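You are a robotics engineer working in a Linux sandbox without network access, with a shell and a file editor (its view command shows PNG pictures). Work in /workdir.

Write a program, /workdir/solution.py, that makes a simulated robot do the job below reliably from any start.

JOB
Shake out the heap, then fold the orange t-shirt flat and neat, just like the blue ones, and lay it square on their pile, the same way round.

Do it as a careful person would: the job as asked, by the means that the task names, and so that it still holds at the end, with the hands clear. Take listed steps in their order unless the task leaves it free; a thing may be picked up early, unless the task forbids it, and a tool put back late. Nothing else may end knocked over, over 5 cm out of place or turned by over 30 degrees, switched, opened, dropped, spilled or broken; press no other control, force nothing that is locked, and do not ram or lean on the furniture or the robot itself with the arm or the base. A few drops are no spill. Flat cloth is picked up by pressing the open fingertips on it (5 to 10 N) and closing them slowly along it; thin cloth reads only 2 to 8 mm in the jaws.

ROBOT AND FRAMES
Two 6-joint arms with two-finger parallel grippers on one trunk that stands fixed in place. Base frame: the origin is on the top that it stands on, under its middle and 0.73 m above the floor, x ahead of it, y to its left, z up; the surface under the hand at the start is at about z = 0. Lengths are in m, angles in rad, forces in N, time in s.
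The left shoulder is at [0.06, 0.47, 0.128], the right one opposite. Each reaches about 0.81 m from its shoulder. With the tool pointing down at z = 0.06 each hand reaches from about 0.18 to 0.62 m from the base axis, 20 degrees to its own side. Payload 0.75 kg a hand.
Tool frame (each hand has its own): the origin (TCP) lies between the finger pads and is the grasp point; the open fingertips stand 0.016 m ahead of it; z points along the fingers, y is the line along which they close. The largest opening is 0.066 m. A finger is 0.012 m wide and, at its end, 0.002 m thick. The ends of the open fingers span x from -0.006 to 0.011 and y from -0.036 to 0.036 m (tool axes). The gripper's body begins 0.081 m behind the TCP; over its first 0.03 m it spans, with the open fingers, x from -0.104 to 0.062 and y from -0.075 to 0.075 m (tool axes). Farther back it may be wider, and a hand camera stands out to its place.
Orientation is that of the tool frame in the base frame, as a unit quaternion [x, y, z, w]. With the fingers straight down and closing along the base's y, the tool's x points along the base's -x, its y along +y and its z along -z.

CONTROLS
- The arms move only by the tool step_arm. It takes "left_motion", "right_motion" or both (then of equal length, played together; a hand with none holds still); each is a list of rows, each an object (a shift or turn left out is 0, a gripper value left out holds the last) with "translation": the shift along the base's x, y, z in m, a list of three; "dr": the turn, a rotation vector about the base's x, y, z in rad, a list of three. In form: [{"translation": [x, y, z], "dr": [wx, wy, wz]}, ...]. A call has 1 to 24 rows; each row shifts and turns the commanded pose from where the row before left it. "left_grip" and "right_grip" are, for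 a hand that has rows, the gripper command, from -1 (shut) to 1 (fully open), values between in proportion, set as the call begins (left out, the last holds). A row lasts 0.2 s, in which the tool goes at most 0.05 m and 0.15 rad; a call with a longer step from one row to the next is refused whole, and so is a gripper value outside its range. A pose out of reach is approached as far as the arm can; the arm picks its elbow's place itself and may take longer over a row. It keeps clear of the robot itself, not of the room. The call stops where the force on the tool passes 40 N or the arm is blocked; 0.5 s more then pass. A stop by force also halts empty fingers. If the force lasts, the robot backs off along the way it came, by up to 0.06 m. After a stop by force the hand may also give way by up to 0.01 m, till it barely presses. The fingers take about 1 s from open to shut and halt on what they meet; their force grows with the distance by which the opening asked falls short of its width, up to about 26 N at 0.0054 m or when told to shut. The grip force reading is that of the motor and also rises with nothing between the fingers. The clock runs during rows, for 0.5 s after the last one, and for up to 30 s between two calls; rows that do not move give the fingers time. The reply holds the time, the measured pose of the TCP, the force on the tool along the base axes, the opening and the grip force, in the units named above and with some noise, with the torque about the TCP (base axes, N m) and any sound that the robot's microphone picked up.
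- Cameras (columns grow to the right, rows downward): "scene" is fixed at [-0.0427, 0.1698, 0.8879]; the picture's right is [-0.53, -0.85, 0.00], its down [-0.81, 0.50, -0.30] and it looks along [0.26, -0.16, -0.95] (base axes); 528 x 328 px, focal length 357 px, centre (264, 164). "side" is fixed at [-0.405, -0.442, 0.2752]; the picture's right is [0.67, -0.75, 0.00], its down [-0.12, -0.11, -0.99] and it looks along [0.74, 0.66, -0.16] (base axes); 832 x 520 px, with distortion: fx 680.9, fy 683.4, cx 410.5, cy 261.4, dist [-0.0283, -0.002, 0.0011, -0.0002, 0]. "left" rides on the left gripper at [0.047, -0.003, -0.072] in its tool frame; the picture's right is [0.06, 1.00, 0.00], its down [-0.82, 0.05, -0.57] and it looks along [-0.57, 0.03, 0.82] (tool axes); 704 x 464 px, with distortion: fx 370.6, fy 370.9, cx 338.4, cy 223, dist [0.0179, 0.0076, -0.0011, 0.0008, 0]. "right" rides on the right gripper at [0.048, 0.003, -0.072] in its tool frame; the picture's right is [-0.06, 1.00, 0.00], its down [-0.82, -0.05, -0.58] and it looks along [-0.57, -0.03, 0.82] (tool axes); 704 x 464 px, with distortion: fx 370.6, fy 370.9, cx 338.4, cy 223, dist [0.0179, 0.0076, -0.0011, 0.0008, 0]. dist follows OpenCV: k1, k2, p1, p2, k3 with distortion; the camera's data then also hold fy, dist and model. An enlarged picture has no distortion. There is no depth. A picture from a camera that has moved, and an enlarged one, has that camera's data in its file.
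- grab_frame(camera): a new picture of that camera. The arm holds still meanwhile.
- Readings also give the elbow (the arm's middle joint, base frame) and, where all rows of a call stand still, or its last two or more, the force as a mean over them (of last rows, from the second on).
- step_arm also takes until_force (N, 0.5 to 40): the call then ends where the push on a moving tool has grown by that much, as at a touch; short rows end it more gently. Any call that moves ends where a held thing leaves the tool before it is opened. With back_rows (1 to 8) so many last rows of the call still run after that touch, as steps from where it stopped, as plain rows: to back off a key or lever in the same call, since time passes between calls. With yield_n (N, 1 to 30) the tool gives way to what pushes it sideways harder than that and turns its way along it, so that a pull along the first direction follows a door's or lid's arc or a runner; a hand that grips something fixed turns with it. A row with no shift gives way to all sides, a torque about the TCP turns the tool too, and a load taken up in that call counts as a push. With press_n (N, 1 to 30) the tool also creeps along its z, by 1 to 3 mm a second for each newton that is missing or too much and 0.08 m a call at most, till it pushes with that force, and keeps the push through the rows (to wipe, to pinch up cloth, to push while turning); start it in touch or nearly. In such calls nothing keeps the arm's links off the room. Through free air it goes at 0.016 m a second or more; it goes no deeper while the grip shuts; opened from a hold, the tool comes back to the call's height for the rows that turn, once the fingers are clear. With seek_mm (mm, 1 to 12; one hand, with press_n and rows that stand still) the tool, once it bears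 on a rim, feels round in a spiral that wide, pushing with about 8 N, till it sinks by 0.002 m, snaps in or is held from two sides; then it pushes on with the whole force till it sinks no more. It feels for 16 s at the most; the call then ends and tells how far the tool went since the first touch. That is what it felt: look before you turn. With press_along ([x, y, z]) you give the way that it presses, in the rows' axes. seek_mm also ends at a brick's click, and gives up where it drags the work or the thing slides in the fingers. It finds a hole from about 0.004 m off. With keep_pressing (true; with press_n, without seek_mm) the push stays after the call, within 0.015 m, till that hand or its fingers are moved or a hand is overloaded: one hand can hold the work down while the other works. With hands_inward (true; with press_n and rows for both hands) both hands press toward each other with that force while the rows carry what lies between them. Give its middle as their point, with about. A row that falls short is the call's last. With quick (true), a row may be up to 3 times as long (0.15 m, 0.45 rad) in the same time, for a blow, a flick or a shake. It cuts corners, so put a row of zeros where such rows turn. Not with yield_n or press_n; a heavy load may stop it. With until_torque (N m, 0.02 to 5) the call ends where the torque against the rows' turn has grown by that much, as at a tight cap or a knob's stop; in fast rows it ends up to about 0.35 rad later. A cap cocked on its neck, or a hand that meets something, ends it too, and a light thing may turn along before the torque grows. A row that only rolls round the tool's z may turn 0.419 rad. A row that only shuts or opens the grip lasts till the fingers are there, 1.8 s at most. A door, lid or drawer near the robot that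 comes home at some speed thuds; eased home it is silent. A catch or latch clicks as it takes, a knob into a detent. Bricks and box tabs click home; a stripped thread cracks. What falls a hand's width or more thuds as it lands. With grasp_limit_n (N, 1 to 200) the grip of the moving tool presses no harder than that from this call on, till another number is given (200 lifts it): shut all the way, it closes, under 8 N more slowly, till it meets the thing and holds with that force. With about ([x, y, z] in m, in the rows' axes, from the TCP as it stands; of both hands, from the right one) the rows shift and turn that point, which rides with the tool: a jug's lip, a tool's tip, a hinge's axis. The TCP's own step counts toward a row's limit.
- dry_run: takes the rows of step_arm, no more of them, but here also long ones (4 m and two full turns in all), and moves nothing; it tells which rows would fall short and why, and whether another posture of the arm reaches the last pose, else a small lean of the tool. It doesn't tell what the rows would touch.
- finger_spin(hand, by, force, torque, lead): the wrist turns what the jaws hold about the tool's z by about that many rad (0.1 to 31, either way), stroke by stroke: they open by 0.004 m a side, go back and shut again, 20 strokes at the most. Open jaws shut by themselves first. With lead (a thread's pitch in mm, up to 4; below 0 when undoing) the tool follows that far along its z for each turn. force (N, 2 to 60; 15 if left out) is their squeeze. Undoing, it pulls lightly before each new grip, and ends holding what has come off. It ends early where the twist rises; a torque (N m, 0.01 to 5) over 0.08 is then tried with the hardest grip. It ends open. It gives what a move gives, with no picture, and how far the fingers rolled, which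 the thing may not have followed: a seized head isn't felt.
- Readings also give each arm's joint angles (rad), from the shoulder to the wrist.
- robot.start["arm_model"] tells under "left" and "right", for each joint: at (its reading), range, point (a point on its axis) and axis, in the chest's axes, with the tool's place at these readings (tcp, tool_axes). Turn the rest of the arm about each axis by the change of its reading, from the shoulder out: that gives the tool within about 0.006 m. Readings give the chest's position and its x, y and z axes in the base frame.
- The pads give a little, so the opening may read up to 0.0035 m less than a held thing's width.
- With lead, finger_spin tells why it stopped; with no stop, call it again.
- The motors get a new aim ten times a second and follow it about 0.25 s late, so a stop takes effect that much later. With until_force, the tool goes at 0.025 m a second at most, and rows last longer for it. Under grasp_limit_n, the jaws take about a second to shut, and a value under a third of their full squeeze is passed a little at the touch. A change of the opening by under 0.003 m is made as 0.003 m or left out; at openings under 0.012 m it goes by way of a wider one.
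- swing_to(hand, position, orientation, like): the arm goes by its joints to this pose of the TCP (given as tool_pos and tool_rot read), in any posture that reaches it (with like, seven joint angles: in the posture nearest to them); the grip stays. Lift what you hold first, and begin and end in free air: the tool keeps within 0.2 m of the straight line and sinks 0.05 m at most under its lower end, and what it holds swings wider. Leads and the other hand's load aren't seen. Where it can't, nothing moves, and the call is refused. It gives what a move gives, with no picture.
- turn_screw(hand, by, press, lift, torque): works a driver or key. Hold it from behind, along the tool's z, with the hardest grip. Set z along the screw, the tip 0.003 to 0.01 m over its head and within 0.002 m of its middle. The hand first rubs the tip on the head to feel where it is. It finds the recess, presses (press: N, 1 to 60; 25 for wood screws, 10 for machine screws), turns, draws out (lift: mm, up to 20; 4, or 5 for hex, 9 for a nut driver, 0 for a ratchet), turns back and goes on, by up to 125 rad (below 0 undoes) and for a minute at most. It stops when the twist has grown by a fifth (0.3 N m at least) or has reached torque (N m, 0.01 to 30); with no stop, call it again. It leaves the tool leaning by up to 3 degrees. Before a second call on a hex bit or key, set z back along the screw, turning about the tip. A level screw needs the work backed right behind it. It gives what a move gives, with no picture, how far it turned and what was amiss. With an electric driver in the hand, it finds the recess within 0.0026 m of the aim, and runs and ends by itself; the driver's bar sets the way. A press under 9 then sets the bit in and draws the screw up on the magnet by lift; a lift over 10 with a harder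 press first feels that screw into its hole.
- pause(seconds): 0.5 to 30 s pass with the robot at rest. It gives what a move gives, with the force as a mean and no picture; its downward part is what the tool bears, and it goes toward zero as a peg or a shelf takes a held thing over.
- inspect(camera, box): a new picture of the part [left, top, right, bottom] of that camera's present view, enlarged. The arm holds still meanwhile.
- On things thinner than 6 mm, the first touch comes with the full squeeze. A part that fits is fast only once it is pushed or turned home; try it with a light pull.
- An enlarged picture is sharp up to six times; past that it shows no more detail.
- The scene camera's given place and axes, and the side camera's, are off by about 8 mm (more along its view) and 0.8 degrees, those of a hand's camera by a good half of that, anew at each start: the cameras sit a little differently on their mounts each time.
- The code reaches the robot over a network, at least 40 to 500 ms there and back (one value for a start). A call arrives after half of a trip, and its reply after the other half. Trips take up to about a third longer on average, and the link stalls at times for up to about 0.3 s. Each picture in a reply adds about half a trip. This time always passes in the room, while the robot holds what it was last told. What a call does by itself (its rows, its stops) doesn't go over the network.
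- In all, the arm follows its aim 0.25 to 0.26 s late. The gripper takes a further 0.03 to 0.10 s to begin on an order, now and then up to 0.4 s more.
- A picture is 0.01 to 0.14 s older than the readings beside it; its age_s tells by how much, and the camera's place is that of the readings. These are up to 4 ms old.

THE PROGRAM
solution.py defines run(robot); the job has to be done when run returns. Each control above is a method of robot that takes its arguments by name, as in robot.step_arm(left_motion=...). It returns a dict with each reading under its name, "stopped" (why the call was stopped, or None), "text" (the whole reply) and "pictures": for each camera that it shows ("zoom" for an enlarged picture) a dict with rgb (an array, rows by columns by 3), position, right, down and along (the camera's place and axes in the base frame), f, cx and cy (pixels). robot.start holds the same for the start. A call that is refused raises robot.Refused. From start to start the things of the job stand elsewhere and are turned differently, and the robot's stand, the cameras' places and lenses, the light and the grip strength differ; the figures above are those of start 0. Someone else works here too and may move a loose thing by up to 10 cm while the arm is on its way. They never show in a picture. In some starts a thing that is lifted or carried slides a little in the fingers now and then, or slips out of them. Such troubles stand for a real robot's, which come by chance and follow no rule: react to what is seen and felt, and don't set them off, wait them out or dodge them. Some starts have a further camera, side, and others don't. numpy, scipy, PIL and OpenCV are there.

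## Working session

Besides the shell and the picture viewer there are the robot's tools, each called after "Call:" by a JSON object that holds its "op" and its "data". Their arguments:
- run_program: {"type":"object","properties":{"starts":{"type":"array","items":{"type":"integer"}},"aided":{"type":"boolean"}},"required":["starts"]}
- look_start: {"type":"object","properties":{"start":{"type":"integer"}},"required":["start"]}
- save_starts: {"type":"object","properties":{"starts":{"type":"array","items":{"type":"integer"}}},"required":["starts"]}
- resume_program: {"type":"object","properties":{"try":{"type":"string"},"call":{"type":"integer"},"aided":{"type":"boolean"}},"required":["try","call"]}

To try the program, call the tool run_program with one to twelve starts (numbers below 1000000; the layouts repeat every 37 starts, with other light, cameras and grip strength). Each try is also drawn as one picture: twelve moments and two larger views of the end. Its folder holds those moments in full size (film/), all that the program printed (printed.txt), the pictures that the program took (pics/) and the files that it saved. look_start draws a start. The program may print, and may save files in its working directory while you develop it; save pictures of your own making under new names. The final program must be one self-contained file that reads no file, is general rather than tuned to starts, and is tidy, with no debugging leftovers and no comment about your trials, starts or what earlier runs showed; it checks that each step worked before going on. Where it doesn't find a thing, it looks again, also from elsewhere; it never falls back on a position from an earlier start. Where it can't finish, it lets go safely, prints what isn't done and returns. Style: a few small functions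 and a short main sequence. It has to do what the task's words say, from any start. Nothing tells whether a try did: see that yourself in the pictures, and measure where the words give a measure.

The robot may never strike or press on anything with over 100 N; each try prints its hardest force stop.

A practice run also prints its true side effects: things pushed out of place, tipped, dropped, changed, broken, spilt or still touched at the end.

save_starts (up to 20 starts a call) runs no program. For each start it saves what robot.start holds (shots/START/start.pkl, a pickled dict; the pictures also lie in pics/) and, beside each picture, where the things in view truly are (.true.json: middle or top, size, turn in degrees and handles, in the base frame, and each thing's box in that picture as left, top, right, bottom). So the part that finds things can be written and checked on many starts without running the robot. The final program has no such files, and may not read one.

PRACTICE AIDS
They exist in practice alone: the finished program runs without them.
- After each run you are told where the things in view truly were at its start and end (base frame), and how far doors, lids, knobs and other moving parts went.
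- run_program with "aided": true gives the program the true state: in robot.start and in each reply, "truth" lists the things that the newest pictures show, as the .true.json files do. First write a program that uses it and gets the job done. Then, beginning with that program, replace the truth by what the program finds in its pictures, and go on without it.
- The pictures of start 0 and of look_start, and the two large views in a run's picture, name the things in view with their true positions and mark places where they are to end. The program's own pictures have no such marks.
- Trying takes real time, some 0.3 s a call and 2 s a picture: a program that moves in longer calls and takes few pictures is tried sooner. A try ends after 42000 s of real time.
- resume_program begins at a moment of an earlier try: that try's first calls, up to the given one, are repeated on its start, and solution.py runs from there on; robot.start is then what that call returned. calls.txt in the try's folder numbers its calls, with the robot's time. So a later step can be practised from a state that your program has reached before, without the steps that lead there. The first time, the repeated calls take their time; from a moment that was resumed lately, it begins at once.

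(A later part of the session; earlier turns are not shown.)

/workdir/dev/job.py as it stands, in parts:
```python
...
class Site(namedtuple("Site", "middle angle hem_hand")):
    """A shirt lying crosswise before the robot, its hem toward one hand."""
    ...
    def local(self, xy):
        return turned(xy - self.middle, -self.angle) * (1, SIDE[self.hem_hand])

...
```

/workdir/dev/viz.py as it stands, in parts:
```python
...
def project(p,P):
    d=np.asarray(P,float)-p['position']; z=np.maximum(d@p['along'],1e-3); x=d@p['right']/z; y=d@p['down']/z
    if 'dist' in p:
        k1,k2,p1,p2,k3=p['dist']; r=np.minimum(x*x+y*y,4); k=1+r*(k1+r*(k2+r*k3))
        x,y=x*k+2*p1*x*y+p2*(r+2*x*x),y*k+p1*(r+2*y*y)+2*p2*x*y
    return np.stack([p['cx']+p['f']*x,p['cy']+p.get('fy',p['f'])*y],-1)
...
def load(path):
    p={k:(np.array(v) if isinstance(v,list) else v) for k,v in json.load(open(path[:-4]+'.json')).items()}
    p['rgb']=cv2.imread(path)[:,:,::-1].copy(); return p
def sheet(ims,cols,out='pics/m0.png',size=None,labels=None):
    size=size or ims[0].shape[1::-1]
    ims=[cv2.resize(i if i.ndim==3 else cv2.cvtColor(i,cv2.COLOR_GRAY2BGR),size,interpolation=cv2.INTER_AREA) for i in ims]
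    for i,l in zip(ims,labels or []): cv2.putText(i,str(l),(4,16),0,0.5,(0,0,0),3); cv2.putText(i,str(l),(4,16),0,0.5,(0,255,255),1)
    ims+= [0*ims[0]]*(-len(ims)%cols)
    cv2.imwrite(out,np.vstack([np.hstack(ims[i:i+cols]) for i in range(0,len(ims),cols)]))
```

View /workdir/pics/m0.png

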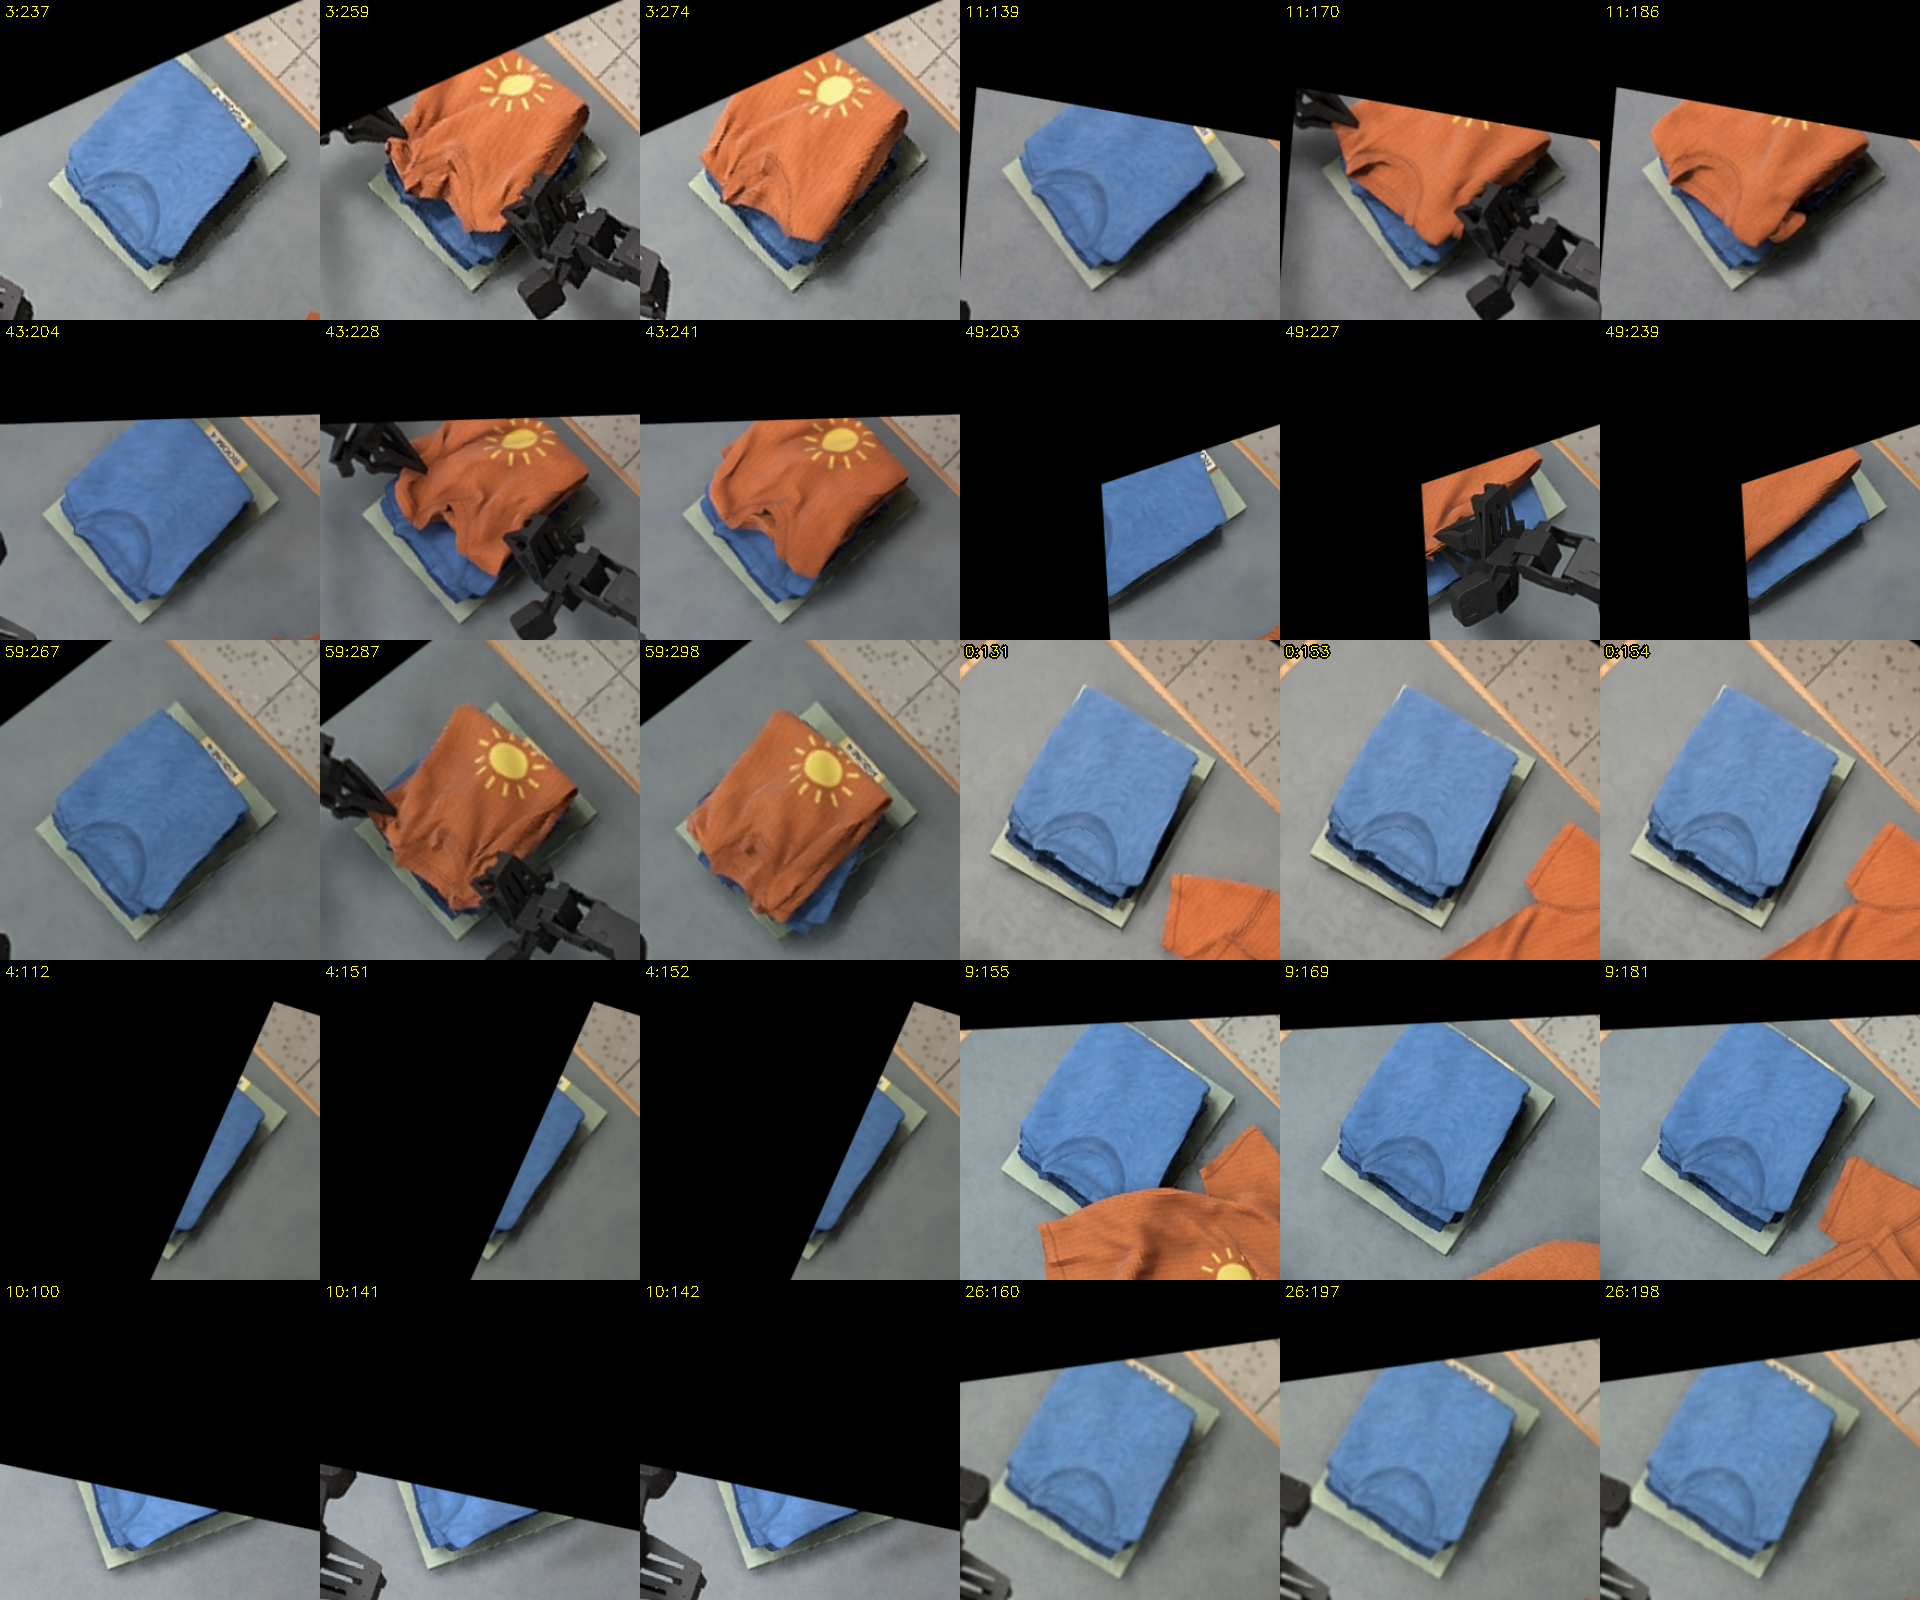

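```bash
cd /workdir; grep TRUTH runs/043_start43/log.txt | tail -1; cat > dev/wid.py <<'E'
"""wid.py RUN: true corner distances from the strip on"""
import sys,json,numpy as np
for r in sys.argv[1].split(','):
    print(r); on=False; last=''
    for l in open(f'/workdir/runs/{r}/log.txt'):
        if l.startswith(('strip','packet','span 0.1','finger')): on=True; print('  ',l.strip())
        if 'step_arm' in l: last=l.split(' w=')[0]
        if on and 'TRUTH' in l:
            t=json.loads(l.split('TRUTH')[1]); c=np.array(t['corners']); n=np.array(t['neck']); o=np.argsort(np.linalg.norm(c-n,axis=1))
            s='collar end %.3f fold end %.3f top %.3f'%(np.linalg.norm(c[o[0]]-c[o[1]]),np.linalg.norm(c[o[2]]-c[o[3]]),t['top_z'])
            if s!=globals().get('p'): print('     ',s,last[:60])
            p=s
E
python3 dev/wid.py 043_start43,043_start59 | cut -c1-130
```

```text
   TRUTH {"centre": [0.585, 0.201, 0.069], "corners": [[0.579, 0.067, 0.073], [0.722, 0.183, 0.057], [0.558, 0.342, 0.079], [0.439, 0.2, 0.064]], "top_z": 0.097, "own_corners": [[0.519, 0.21, 0.067], [0.592, 0.315, 0.065], [0.589, 0.203, 0.082], [0.591, 0.207, 0.058]], "lies_open": 0.25, "neck": [0.502, 0.264, 0.056]}
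043_start43
   strip [0.17  0.146] -0.04 [0.213 0.475] fill 0.86
      collar end 0.189 fold end 0.189 top 0.044 151 step_arm left=9 right=9 left_grip=0.36 right_grip=0.36 q
      collar end 0.189 fold end 0.198 top 0.044 154 step_arm left=1 right=1
      collar end 0.189 fold end 0.199 top 0.039 155 step_arm left=7 right=7 press_n=6
      collar end 0.188 fold end 0.194 top 0.039 156 step_arm left=5 right=5 left_grip=-1.0 right_grip=-1.0 p
      collar end 0.188 fold end 0.197 top 0.088 157 step_arm left=8 right=8
      collar end 0.188 fold end 0.198 top 0.088 158 step_arm left=2 right=2
      collar end 0.188 fold end 0.179 top 0.055 160 step_arm left=13 right=13
      collar end 0.187 fold end 0.180 top 0.050 161 step_arm left=2 right=2
      collar end 0.189 fold end 0.181 top 0.050 162 step_arm left=12 right=12 left_grip=0.06 right_grip=0.06
      collar end 0.189 fold end 0.182 top 0.052 177 step_arm left=7 press_n=6
      collar end 0.189 fold end 0.181 top 0.053 178 step_arm left=10 press_n=6
      collar end 0.188 fold end 0.182 top 0.052 179 step_arm left=11 left_grip=1.0 quick=True
   packet [ 0.244 -0.021] -1.228 [0.207 0.264] fill 0.84
      collar end 0.152 fold end 0.185 top 0.054 185 step_arm left=15 right=15 press_n=3
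      collar end 0.157 fold end 0.187 top 0.049 186 step_arm left=5 right=5 left_grip=-1.0 right_grip=-1.0
      collar end 0.158 fold end 0.187 top 0.058 187 step_arm left=2 right=2
      collar end 0.197 fold end 0.183 top 0.060 188 step_arm left=20 press_n=5
   finger left [-0.087 -0.043] [-0.1   -0.055] 0.121 drop 0.164 0.186
   finger right [ 0.08  -0.057] [ 0.07 -0.05] 0.096 drop 0.152 0.186
   span 0.161 0.16 -0.05
      collar end 0.180 fold end 0.219 top 0.304 192 step_arm left=14 right=14
      collar end 0.172 fold end 0.250 top 0.304 192 step_arm left=14 right=14
      collar end 0.190 fold end 0.219 top 0.304 192 step_arm left=14 right=14
      collar end 0.179 fold end 0.215 top 0.284 195 step_arm left=13 right=13
      collar end 0.102 fold end 0.123 top 0.293 196 step_arm left=2 right=2
      collar end 0.100 fold end 0.122 top 0.289 197 step_arm left=2 right=2
      collar end 0.179 fold end 0.216 top 0.285 198 step_arm left=2 right=2
      collar end 0.194 fold end 0.214 top 0.297 199 step_arm left=2 right=2
      collar end 0.181 fold end 0.187 top 0.101 200 step_arm left=12 right=12
      collar end 0.179 fold end 0.183 top 0.098 201 step_arm left=2 right=2
      collar end 0.182 fold end 0.182 top 0.098 202 step_arm left=2 right=2
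      collar end 0.183 fold end 0.182 top 0.098 205 step_arm right=2
      collar end 0.184 fold end 0.183 top 0.109 206 step_arm right=2
      collar end 0.181 fold end 0.183 top 0.098 207 step_arm right=6 right_grip=0.21
      collar end 0.184 fold end 0.183 top 0.101 209 step_arm left=2
      collar end 0.181 fold end 0.184 top 0.108 210 step_arm left=2
      collar end 0.186 fold end 0.185 top 0.097 211 step_arm left=6 left_grip=0.21
043_start59
   strip [0.201 0.132] -0.037 [0.197 0.5  ] fill 0.9
      collar end 0.175 fold end 0.190 top 0.044 212 step_arm left=9 right=9 left_grip=0.36 right_grip=0.36 q
      collar end 0.175 fold end 0.194 top 0.044 216 step_arm left=7 right=7 press_n=6
      collar end 0.175 fold end 0.197 top 0.046 217 step_arm left=5 right=5 left_grip=-1.0 right_grip=-1.0 p
      collar end 0.175 fold end 0.196 top 0.094 218 step_arm left=8 right=8
      collar end 0.175 fold end 0.193 top 0.097 219 step_arm left=2 right=2
      collar end 0.206 fold end 0.187 top 0.061 221 step_arm left=14 right=14
      collar end 0.204 fold end 0.187 top 0.054 222 step_arm left=2 right=2
      collar end 0.185 fold end 0.189 top 0.044 223 step_arm left=12 right=12 left_grip=0.06 right_grip=0.06
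      collar end 0.173 fold end 0.188 top 0.043 238 step_arm left=7 press_n=6
      collar end 0.183 fold end 0.188 top 0.042 239 step_arm left=10 press_n=6
      collar end 0.184 fold end 0.190 top 0.040 240 step_arm left=11 left_grip=1.0 quick=True
   packet [ 0.226 -0.052] -1.322 [0.197 0.248] fill 0.9
      collar end 0.166 fold end 0.190 top 0.045 246 step_arm left=15 right=15 press_n=3
      collar end 0.177 fold end 0.192 top 0.047 247 step_arm left=5 right=5 left_grip=-1.0 right_grip=-1.0
      collar end 0.190 fold end 0.191 top 0.058 248 step_arm left=2 right=2
      collar end 0.201 fold end 0.188 top 0.058 249 step_arm left=20 press_n=5
   finger left [-0.087 -0.073] [-0.08  -0.065] 0.119 drop 0.192 0.192
   finger right [ 0.069 -0.081] [ 0.065 -0.062] 0.114 drop 0.195 0.192
   span 0.148 0.194 0.02
      collar end 0.195 fold end 0.188 top 0.328 253 step_arm left=13 right=13
      collar end 0.074 fold end 0.034 top 0.329 253 step_arm left=13 right=13
      collar end 0.198 fold end 0.188 top 0.329 253 step_arm left=13 right=13
      collar end 0.182 fold end 0.191 top 0.329 256 step_arm left=13 right=13
      collar end 0.187 fold end 0.192 top 0.335 257 step_arm left=2 right=2
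      collar end 0.187 fold end 0.193 top 0.097 258 step_arm left=13 right=13
      collar end 0.192 fold end 0.192 top 0.096 259 step_arm left=2 right=2
      collar end 0.194 fold end 0.191 top 0.097 260 step_arm left=2 right=2
      collar end 0.194 fold end 0.192 top 0.099 263 step_arm right=2
      collar end 0.191 fold end 0.191 top 0.097 264 step_arm right=6 right_grip=0.21
      collar end 0.191 fold end 0.192 top 0.097 265 step_arm right=15 right_grip=0.21 quick=True
      collar end 0.192 fold end 0.191 top 0.105 266 step_arm left=2
      collar end 0.194 fold end 0.191 top 0.094 267 step_arm left=6 left_grip=0.21
      collar end 0.199 fold end 0.191 top 0.094 268 step_arm left=9 left_grip=0.21 quick=True
```

```bash
cd /workdir; cat > dev/sd.py <<'E'
"""sd.py 'RUN,RUN' cam idx,idx [half]: crops round the true shirt"""
import sys,json; sys.path.insert(0,'/workdir/dev')
from viz import *
ims=[];L=[]; cam=sys.argv[2]; idx=list(map(int,sys.argv[3].split(','))); half=float(sys.argv[4]) if len(sys.argv)>4 else 0.19
for r in sys.argv[1].split(','):
    T=[];t=None
    for l in open(f'/workdir/runs/{r}/log.txt'):
        if 'TRUTH' in l:
            t=json.loads(l.split('TRUTH')[1])['centre']
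            if not T: T.append(t)
        if f'camera={cam}' in l: T.append(t)
    si=sorted(glob.glob(f'/workdir/keep/{r}/*_{cam}.png'))
    for i in idx:
        p=load(si[i]); c=np.array(T[i]); u,v=project(p,c); s=half*p['f']/np.linalg.norm(c-p['position']); W=1920//len(idx); k=W/2/s
        ims.append(cv2.warpAffine(p['rgb'][:,:,::-1].copy(),np.array([[k,0,W/2-k*u],[0,k,W*0.4-k*v]]),(W,int(W*.8)),flags=cv2.INTER_CUBIC)); L.append(r.split('start')[1]+':'+os.path.basename(si[i])[:3])
sheet(ims,len(idx),'/workdir/pics/m0.png',labels=L)
E
python3 dev/sd.py 043_start3,043_start11,043_start43,043_start49,043_start59 scene -8,-7,-5,-4,-3
```

```text
(no output)
```

View /workdir/pics/m0.png

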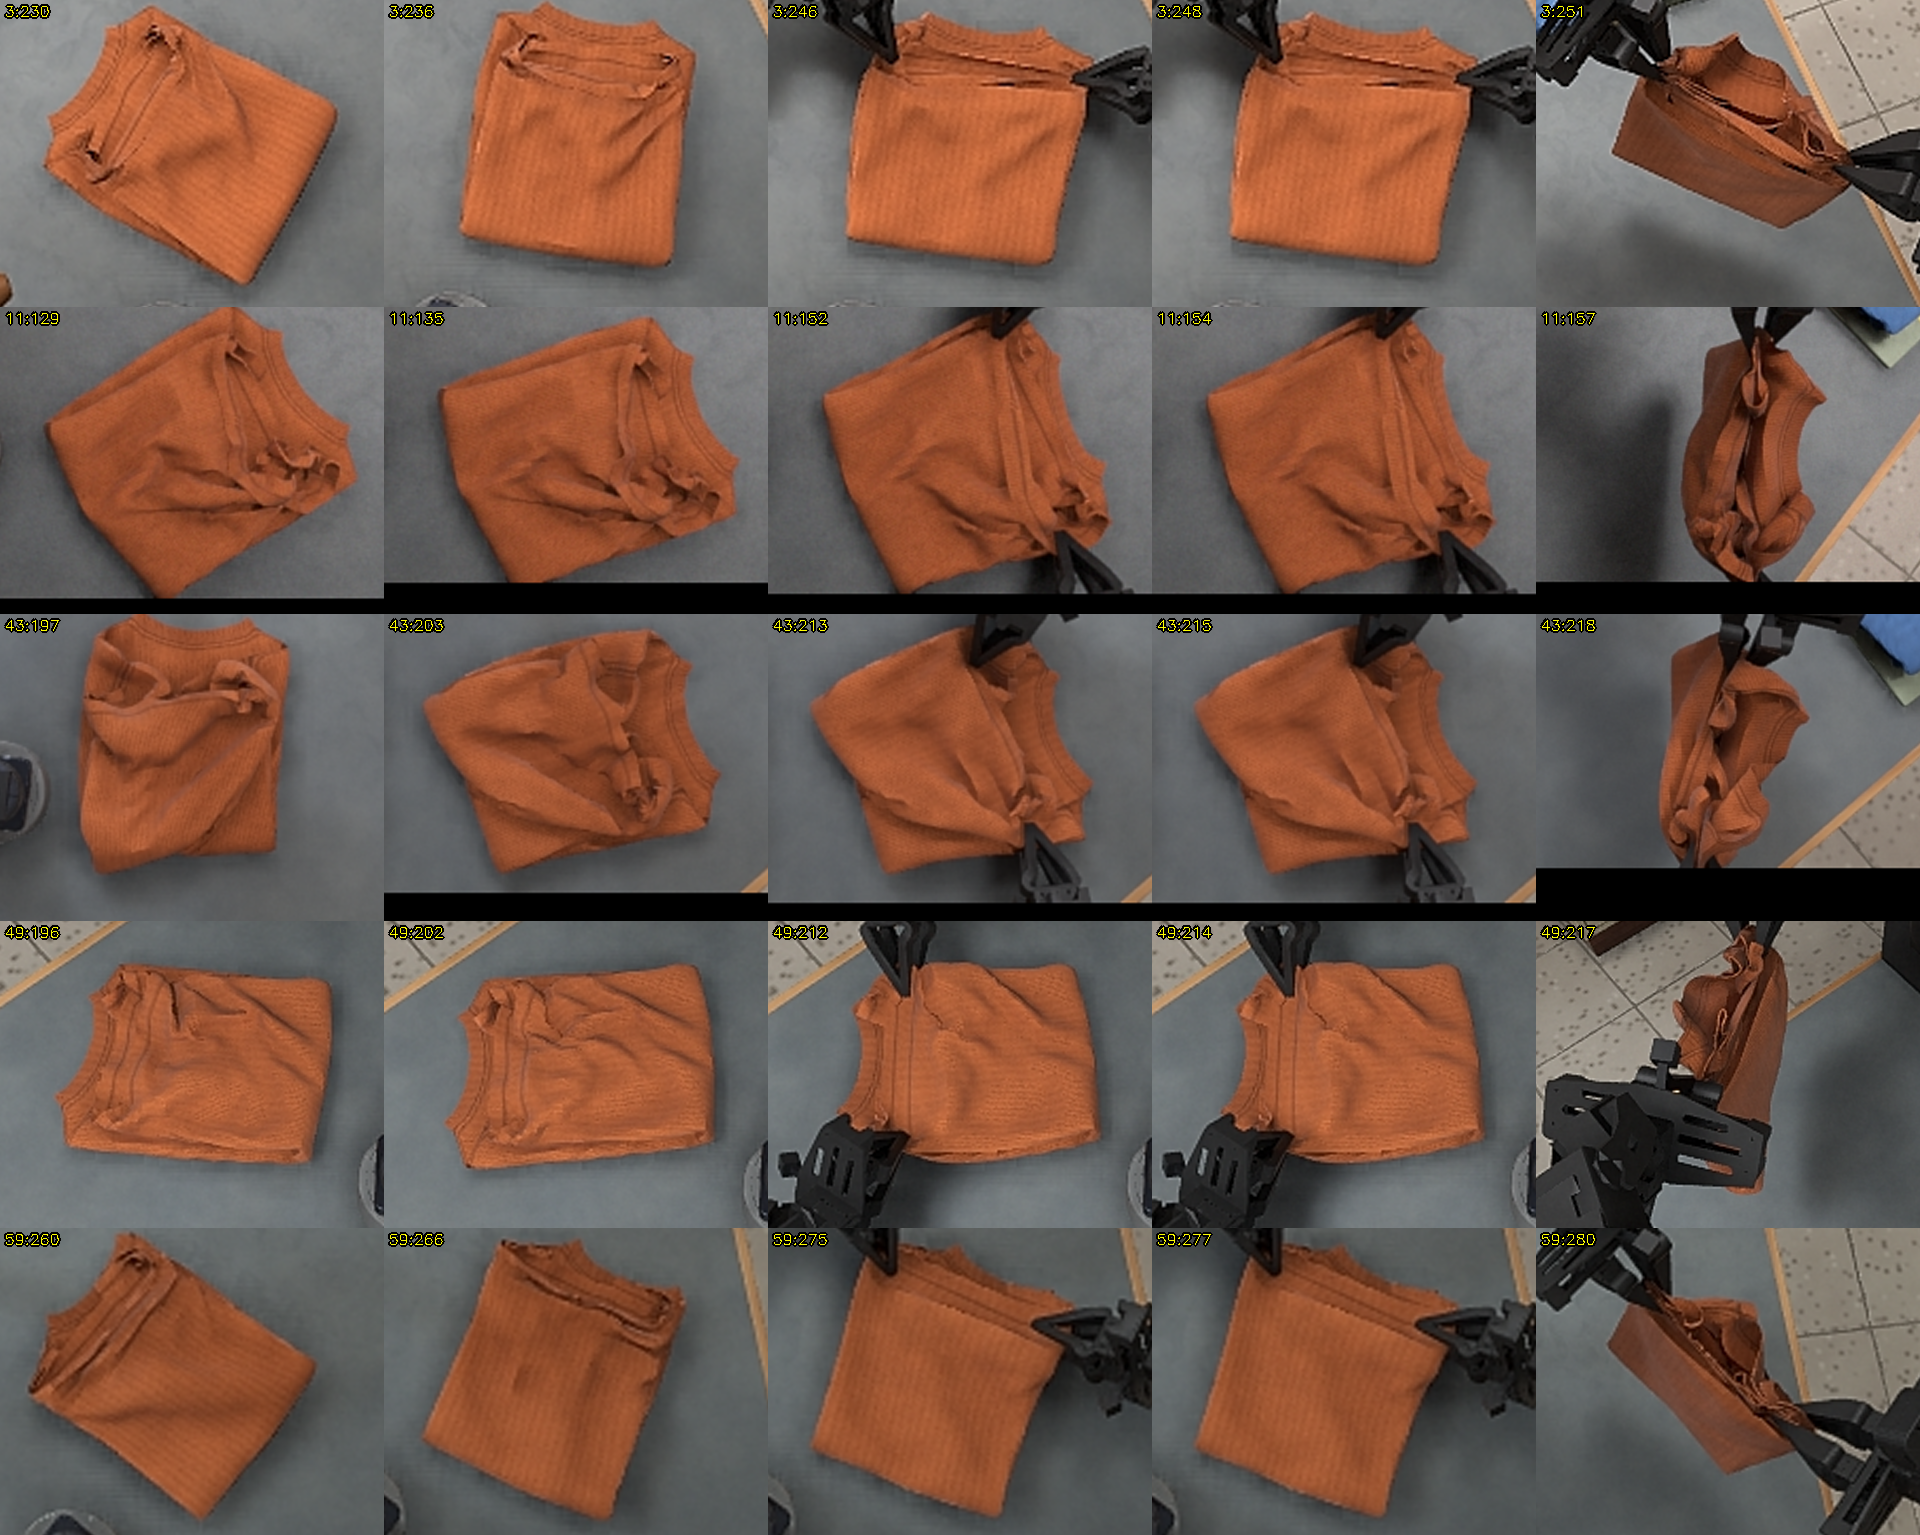

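```bash
cd /workdir; ls -lt dev | head -70 | awk '{print $5,$6,$7,$8,$9}'; for f in $(ls -tr dev/job_v*); do echo "== $f"; awk '/^# -+ folding/{p=1} p' $f | grep -A1 '^def ' | grep '"""' | cut -c1-190; done | awk '!s[$0]++'
```

```text
    
986 Jan 4 02:13 sd.py
729 Jan 4 02:13 wid.py
597 Jan 4 02:13 sc.py
1755 Jan 4 02:11 holds.py
1354 Jan 4 02:11 fits.py
4096 Jan 4 00:39 __pycache__
385 Jan 4 00:38 fb.py
6011 Jan 4 00:37 fake.py
1717 Jan 4 00:37 batch.py
51633 Jan 4 00:37 job.py
49825 Jan 4 00:35 job_v14_042.py
1235 Jan 4 00:24 rel.py
778 Jan 4 00:23 land.py
1163 Jan 3 22:49 landcheck.py
1331 Jan 3 22:49 judge.py
1839 Jan 3 22:49 spy.py
965 Jan 3 22:48 kin.py
46598 Jan 3 22:48 job_v13_041.py
935 Jan 3 22:45 pk.py
1200 Jan 3 22:44 end.py
737 Jan 3 22:43 seq.py
730 Jan 3 22:43 z.py
208 Jan 3 22:39 keep
41527 Jan 3 17:56 job_v12_040.py
1095 Jan 3 17:22 brief.py
1158 Jan 3 16:21 exp1.py
41061 Jan 3 14:00 job_v11_039.py
40142 Jan 3 13:06 job_v10_037.py
357 Jan 3 12:49 last
38661 Jan 3 12:20 job_v9_032.py
38300 Jan 3 11:17 job_v8_031.py
584 Jan 3 09:58 tt.py
919 Jan 3 09:43 pv.py
33313 Jan 3 09:41 job_v7_dprime.py
34160 Jan 3 09:35 job_v6_pins.py
34398 Jan 3 09:24 job_v5_open2.py
33878 Jan 3 08:56 job_v4_foldside.py
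812 Jan 3 08:54 tr.py
32459 Jan 3 08:43 job_v3.py
32788 Jan 3 08:29 job_v2_openhang.py
375 Jan 3 07:50 ed.py
243 Jan 3 07:50 lg
502 Jan 3 07:46 resume.py
30209 Jan 3 07:46 job_v1_foldhang.py
1538 Jan 3 07:26 piles.json
2819 Jan 3 06:12 shape.py
6433 Jan 3 05:41 core.py
878 Jan 3 05:37 strip.py
1440 Jan 3 05:14 viz.py
== dev/job_v1_foldhang.py
    """Half the folded width; a little less toward the hem, so that one pinch there takes both sides along."""
    """Turn the held side of the shirt (the far one if sign is 1) over onto its middle."""
    """The rectangle that the mask covers, as a site turned about like the given one, and its half sizes."""
    """Pinch the two corners at the hem's end of the folded shirt."""
    """Lift the shirt by its folded end, which turns its front up, and draw it onto the pile."""
== dev/job_v2_openhang.py
    """Turn the held side of the shirt (the far one if sign is 1) over, at the distance line from its middle."""
    """Yaw and tilt of a hand on an edge that runs along across from the right hand; turn grows to pi as the cloth turns over."""
    """Lift the shirt by its shoulders, which turns its front up, and draw it onto the pile."""
== dev/job_v3.py
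== dev/job_v4_foldside.py
    """Where one side of the cloth meets one end of it, in the site's axes."""
    """Pinch all layers at the two corners of the fold; returns the heading from the right hand to the left."""
== dev/job_v5_open2.py
    """The spot, in the site's axes, that lies so far inside one side and one end of the cloth."""
    """Which side of the folded shirt each hand takes, and the heading from the right hand to the left."""
    """Draw the shirt by its fold until both hands reach its open end well."""
    """Pinch all layers at the two corners of the open end; returns the heading from the right hand to the left."""
    """Lift the shirt by its open end, which turns its front up, and draw it onto the pile."""
== dev/job_v6_pins.py
    """Pinch all layers of the fold, where the side flaps end; returns the heading from the right hand to the left."""
== dev/job_v7_dprime.py
    """Lift the shoulders, which draws the hem toward the middle, and lay them on the hem."""
    """Pinch all layers at both sides, just below the shoulders; returns the heading from the right hand to the left."""
    """Lift the shirt by its sides and draw it onto the pile, the fold first."""
== dev/job_v8_031.py
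    """Yaw and tilt of a hand on an edge that runs along across from the right hand; turn grows by pi as the cloth turns over."""
    """Lay the hem on the shoulders, having first drawn these a little nearer to the hem's hand."""
    """Pinch all layers at both sides, below the shoulders. Returns each hand's turn."""
    """The pose of a hand that took the shirt's side with that turn, when the shirt is turned over by that part."""
    """Lift the shirt by its shoulders, which turns its front up, and draw it onto the pile, the fold first."""
    """The left hand's view of the surroundings of xy from above, and the blue patch in it."""
    """The pile as the hands reach it, its fold taking the place of the hem: found from above, then measured from close by."""
== dev/job_v9_032.py
== dev/job_v10_037.py
    """Press the open fingers on the shirt's middle line, b from the site's middle, and slide it to the goal."""
    """The site of the smallest rectangle round the cloth, and that rectangle's size."""
    """The tilt of a hand on an edge that runs along across from the right hand: inward along it, and by pitch to its left."""
    """Slide the hem to where both hands reach it, draw the shirt back by it, and lay it on the shoulders."""
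    """The pose of a hand that has one side of the folded shirt between its fingers, the shirt turned over by turn."""
    """Slip a finger under each side of the folded shirt, below the shoulders. Returns the length from there to the fold."""
    """Slide the folded shirt round to where each hand gets at one side, the left one clear of the pile."""
== dev/job_v11_039.py
== dev/job_v12_040.py
== dev/job_v13_041.py
    """The line (slope and distance from the middle) of the folded edge on one side of the shirt, or None."""
    """Turn the held side of the shirt (the far one if sign is 1) over, until it creases at the distance line from the middle."""
    """Shake the shirt and turn it over until it lies flat on its front, then fold in both sides."""
    """Bring what the hands still hold to the middle of the table, and let go."""
== dev/job_v14_042.py
    """Slip a finger under each side of the folded shirt, so far below the collar. Returns the length from there to the fold."""
    """Make sure from above that the shirt lies front up and square on the pile."""
```

```bash
cd /workdir; cat > dev/hl.py <<'E'
import sys,json,re; sys.path.insert(0,'/workdir/dev')
from job import *
P=json.load(open('/workdir/dev/piles.json'))
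for r in sys.argv[1].split(','):
    x,y,yaw=P[str(int(r.split('start')[1])%37)]; pile=Site(np.array([x,y]),yaw,'right'); on=False; print('==',r,x,y,round(np.degrees(yaw)))
    for l in open(f'/workdir/runs/{r}/log.txt'):
        if l.startswith(('pile','packet','finger','span 0.1','result')): print(l.strip())
        if l.startswith('span 0.1'): on=True
        if on and 'step_arm' in l:
            s=l.split()[0]
            for h,p in re.findall(r' ([LR])(\[.*?\])',l):
                p=np.array(json.loads(p)); s+=f' {h}{(100*pile.local(p[:2])).round(1)} z{p[2]*100:.1f}'
        if on and 'TRUTH' in l and globals().get('s'):
            t=json.loads(l.split('TRUTH')[1])
            if norm(np.array(t['centre'][:2])-(x,y))<0.2: print(' ',s,(100*pile.local(np.array(t['corners'])[:,:2])).round().astype(int).tolist())
            s=''
E
python3 dev/hl.py 043_start3,043_start11,043_start43,043_start59
```

```text
== 043_start3 0.555 0.255 45
pile [0.56  0.252] 46.5 seen [0.57  0.258] 0.852
packet [ 0.257 -0.031] -1.331 [0.213 0.253] fill 0.91
finger left [-0.097 -0.069] [-0.103 -0.063] 0.12 drop 0.189 0.197
finger right [ 0.092 -0.083] [ 0.067 -0.063] 0.113 drop 0.195 0.197
span 0.174 0.192 0.04
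  230 L[ 8.5 14. ] z28.2 R[-9.1 14.8] z27.6 [[-9, 16], [-6, 22], [13, 17], [13, 14]]
  231 L[ 9.2 13.7] z27.7 R[-9.1 14.9] z27.4 [[-9, 16], [-6, 22], [13, 17], [13, 14]]
  232 L[ 9.1 13.5] z27.7 R[-9.3 15.2] z27.2 [[-9, 17], [-6, 22], [13, 17], [12, 14]]
  233 L[ 9.  13.4] z28.8 R[-9.5 15.3] z29.2 [[-10, 17], [-7, 22], [12, 17], [12, 14]]
  234 L[ 8.  -6.5] z7.7 R[-10.8  -5.4] z7.9 [[-11, -6], [-7, 15], [13, 11], [6, -10]]
  235 L[ 8.6 -6.6] z8.7 R[-10.8  -5.6] z8.4 [[-11, -6], [-7, 15], [13, 11], [7, -10]]
  238 R[-10.8  -5.6] z8.1 [[-11, -6], [-7, 15], [13, 11], [7, -10]]
  239 R[-10.9  -5.6] z8.3 [[-11, -6], [-7, 15], [13, 11], [7, -10]]
  240 R[-10.7  -5.6] z10.9 [[-11, -6], [-7, 14], [13, 11], [7, -10]]
  241 R[-10.7  -5.6] z9.9 [[-11, -6], [-7, 14], [13, 11], [7, -10]]
  242 R[-15.6  -4.2] z10.7 [[-11, -7], [-7, 14], [13, 11], [7, -10]]
  243 R[-65.9  28.6] z19.7 [[-11, -7], [-7, 14], [13, 11], [7, -10]]
  244 L[ 8.8 -6.7] z9.3 [[-11, -7], [-7, 14], [13, 11], [7, -10]]
  245 L[ 8.8 -6.7] z9.9 [[-11, -7], [-7, 14], [13, 11], [7, -10]]
  246 L[ 12.9 -10.1] z13.2 [[-11, -7], [-7, 14], [13, 11], [8, -11]]
  247 L[ -7.7 -30.2] z20.6 [[-11, -7], [-7, 14], [13, 11], [8, -11]]
  248 L[ -6.1 -15.5] z34.3 [[-11, -7], [-7, 14], [13, 11], [8, -11]]
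  250 L[ -7.5 -29.6] z20.4 [[-11, -7], [-7, 14], [13, 11], [8, -11]]
result [0.004 0.014] 0.245 [0.219 0.256] fill 0.82 blue 0.0033 False
== 043_start11 0.563 0.24 38
pile [0.564 0.241] 36.8 seen [0.56  0.234] 0.663
packet [ 0.248 -0.031] -1.326 [0.212 0.264] fill 0.89
finger left [-0.107 -0.07 ] [-0.102 -0.059] 0.119 drop 0.189 0.186
finger right [ 0.096 -0.059] [ 0.074 -0.049] 0.11 drop 0.169 0.186
span 0.183 0.179 -0.11
  134 L[ 8.3 14.3] z28.0 R[-10.5  15.2] z26.0 [[-9, 20], [12, 19], [9, 15], [-10, 13]]
  135 L[ 8.5 14.1] z25.8 R[-10.5  15.2] z26.1 [[-11, 19], [10, 18], [10, 14], [-9, 12]]
  136 L[ 8.7 13.5] z26.9 R[-10.5  15.3] z26.1 [[-10, 20], [11, 18], [10, 14], [-10, 12]]
  137 L[ 8.6 13.3] z28.5 R[-10.6  15.3] z25.9 [[-9, 20], [12, 18], [10, 14], [-10, 12]]
  138 L[ 8.5 13.3] z28.4 R[-10.6  15.4] z26.9 [[-9, 20], [11, 18], [10, 14], [-10, 12]]
  139 L[10.5 -5.9] z9.0 R[-10.3  -3.2] z7.9 [[-10, -7], [-8, 14], [12, 12], [10, -8]]
  140 L[10.3 -6.4] z7.6 R[-9.9 -3.6] z8.4 [[-10, -7], [-8, 14], [12, 12], [9, -9]]
  141 L[10.2 -6.5] z7.8 R[-10.2  -3.5] z7.0 [[-10, -7], [-8, 14], [12, 12], [9, -9]]
  142 L[10.1 -6.6] z8.2 R[-10.2  -3.5] z7.6 [[-10, -7], [-8, 14], [12, 12], [9, -9]]
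  143 L[10.3 -6.5] z8.8 R[-10.2  -3.5] z8.0 [[-10, -7], [-8, 14], [12, 12], [9, -9]]
  146 R[-10.   -3.6] z10.3 [[-10, -7], [-8, 14], [12, 12], [9, -9]]
  147 R[-10.3  -3.4] z8.2 [[-11, -7], [-8, 14], [12, 12], [9, -9]]
  148 R[-10.   -3.5] z11.9 [[-10, -7], [-9, 13], [12, 12], [9, -9]]
  149 R[-10.3  -3.4] z8.0 [[-11, -7], [-8, 13], [12, 12], [9, -9]]
  150 R[-15.   -1.6] z10.3 [[-10, -8], [-8, 13], [12, 12], [9, -9]]
  151 R[-61.7  34.8] z19.9 [[-10, -8], [-8, 13], [12, 12], [9, -9]]
  152 L[10.3 -6.5] z9.5 [[-10, -8], [-8, 13], [12, 12], [9, -9]]
  153 L[10.3 -6.5] z10.0 [[-10, -8], [-8, 13], [12, 12], [9, -9]]
  154 L[ 14.4 -10.1] z11.8 [[-10, -8], [-8, 13], [12, 12], [10, -9]]
  155 L[ -9.5 -30.5] z19.8 [[-10, -8], [-8, 13], [12, 12], [10, -9]]
  156 L[ -7.8 -15.1] z33.8 [[-10, -8], [-8, 13], [12, 12], [10, -9]]
  158 L[ -9.8 -30.1] z20.6 [[-10, -8], [-8, 13], [12, 12], [10, -9]]
result [0.013 0.013] 0.131 [0.236 0.237] fill 0.79 blue 0.0048 False
== 043_start43 0.557 0.228 43
pile [0.56  0.222] 42.3 seen [0.556 0.194] 0.702
packet [ 0.244 -0.021] -1.228 [0.207 0.264] fill 0.84
finger left [-0.087 -0.043] [-0.1   -0.055] 0.121 drop 0.164 0.186
finger right [ 0.08  -0.057] [ 0.07 -0.05] 0.096 drop 0.152 0.186
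span 0.161 0.16 -0.05
  195 L[ 7.3 14.5] z24.8 R[-9.9 15.6] z23.8 [[-9, 14], [-10, 23], [6, 22], [9, 13]]
  196 L[ 8.  14.2] z24.5 R[-9.5 15.5] z24.9 [[-9, 14], [-10, 22], [7, 21], [9, 13]]
  197 L[ 7.8 14.1] z23.7 R[-9.5 15.5] z24.6 [[-9, 14], [-11, 22], [7, 21], [9, 12]]
  198 L[ 7.7 13.8] z25.1 R[-9.6 15.5] z23.9 [[-9, 14], [-10, 23], [6, 21], [9, 12]]
  199 L[ 7.6 13.8] z26.3 R[-9.6 15.5] z23.7 [[-9, 14], [-9, 23], [10, 17], [10, 12]]
  200 L[ 8.5 -2.5] z9.0 R[-9.5 -1.2] z8.0 [[-11, -5], [-10, 14], [9, 15], [7, -6]]
  201 L[ 8.5 -3.3] z7.8 R[-9.3 -1.5] z8.1 [[-11, -6], [-9, 13], [9, 14], [7, -7]]
  202 L[ 8.7 -3.3] z8.1 R[-9.4 -1.6] z8.1 [[-9, 13], [9, 14], [7, -7], [-11, -6]]
  205 R[-9.5 -1.6] z8.0 [[-11, -6], [-9, 13], [9, 14], [7, -7]]
  206 R[-9.3 -1.8] z10.1 [[-11, -6], [-9, 13], [9, 14], [7, -7]]
  207 R[-14.4  -0.6] z10.2 [[-11, -6], [-9, 13], [9, 14], [7, -7]]
  208 R[-63.1  29.2] z19.9 [[-11, -6], [-9, 13], [9, 14], [7, -7]]
  209 L[ 8.7 -3.5] z8.9 [[-9, 13], [9, 14], [8, -7], [-11, -6]]
  210 L[ 8.9 -3.4] z9.9 [[-9, 13], [9, 14], [7, -8], [-11, -6]]
  211 L[13.3 -6.6] z11.8 [[-9, 13], [9, 15], [8, -8], [-11, -6]]
  212 L[ -6.3 -30.9] z19.7 [[-9, 13], [9, 15], [8, -8], [-11, -6]]
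  213 L[ -8.1 -13.5] z34.2 [[-9, 13], [9, 15], [8, -8], [-11, -6]]
  215 L[ -6.8 -31.1] z20.4 [[-9, 13], [9, 15], [8, -8], [-11, -6]]
result [-0.013  0.026] -0.01 [0.251 0.257] fill 0.74 blue 0.0077 True
== 043_start59 0.549 0.246 44
pile [0.532 0.25 ] 42.6 seen [0.519 0.252] 0.727
packet [ 0.226 -0.052] -1.322 [0.197 0.248] fill 0.9
finger left [-0.087 -0.073] [-0.08  -0.065] 0.119 drop 0.192 0.192
finger right [ 0.069 -0.081] [ 0.065 -0.062] 0.114 drop 0.195 0.192
span 0.148 0.194 0.02
  256 L[ 5.5 12.1] z28.5 R[-10.   12.8] z28.1 [[-11, 14], [-9, 18], [10, 17], [6, 10]]
  257 L[ 6.1 11.9] z28.8 R[-10.   12.8] z28.8 [[-11, 14], [-9, 18], [10, 16], [7, 10]]
  258 L[ 5.8 -8.2] z8.0 R[-10.5  -7.4] z8.1 [[-12, -8], [-9, 13], [10, 10], [6, -10]]
  259 L[ 6.1 -8.5] z8.4 R[-10.5  -7.9] z8.5 [[-12, -9], [-9, 12], [10, 9], [7, -11]]
  260 L[ 6.4 -8.5] z8.9 R[-10.5  -7.9] z8.5 [[-12, -9], [-9, 12], [10, 9], [7, -11]]
  263 R[-10.5  -8. ] z9.6 [[-12, -9], [-9, 12], [10, 9], [7, -11]]
  264 R[-15.6  -6.7] z8.6 [[-11, -12], [-9, 11], [9, 8], [7, -11]]
  265 R[-64.4  29.8] z19.8 [[-11, -12], [-9, 11], [9, 8], [8, -11]]
  266 L[ 7.  -8.8] z9.7 [[-11, -12], [-9, 11], [9, 9], [8, -11]]
  267 L[ 11.4 -11.7] z12.7 [[-11, -12], [-9, 11], [9, 9], [8, -12]]
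  268 L[ -6.5 -29.9] z19.9 [[-11, -12], [-9, 11], [9, 9], [9, -11]]
  269 L[ -7.9 -18.6] z33.7 [[-11, -12], [-9, 11], [9, 9], [9, -11]]
  271 L[ -6.9 -29.6] z20.2 [[-11, -12], [-9, 11], [9, 9], [9, -11]]
result [-0.008 -0.009] 0.099 [0.19  0.238] fill 0.9 blue 0.002 True
```

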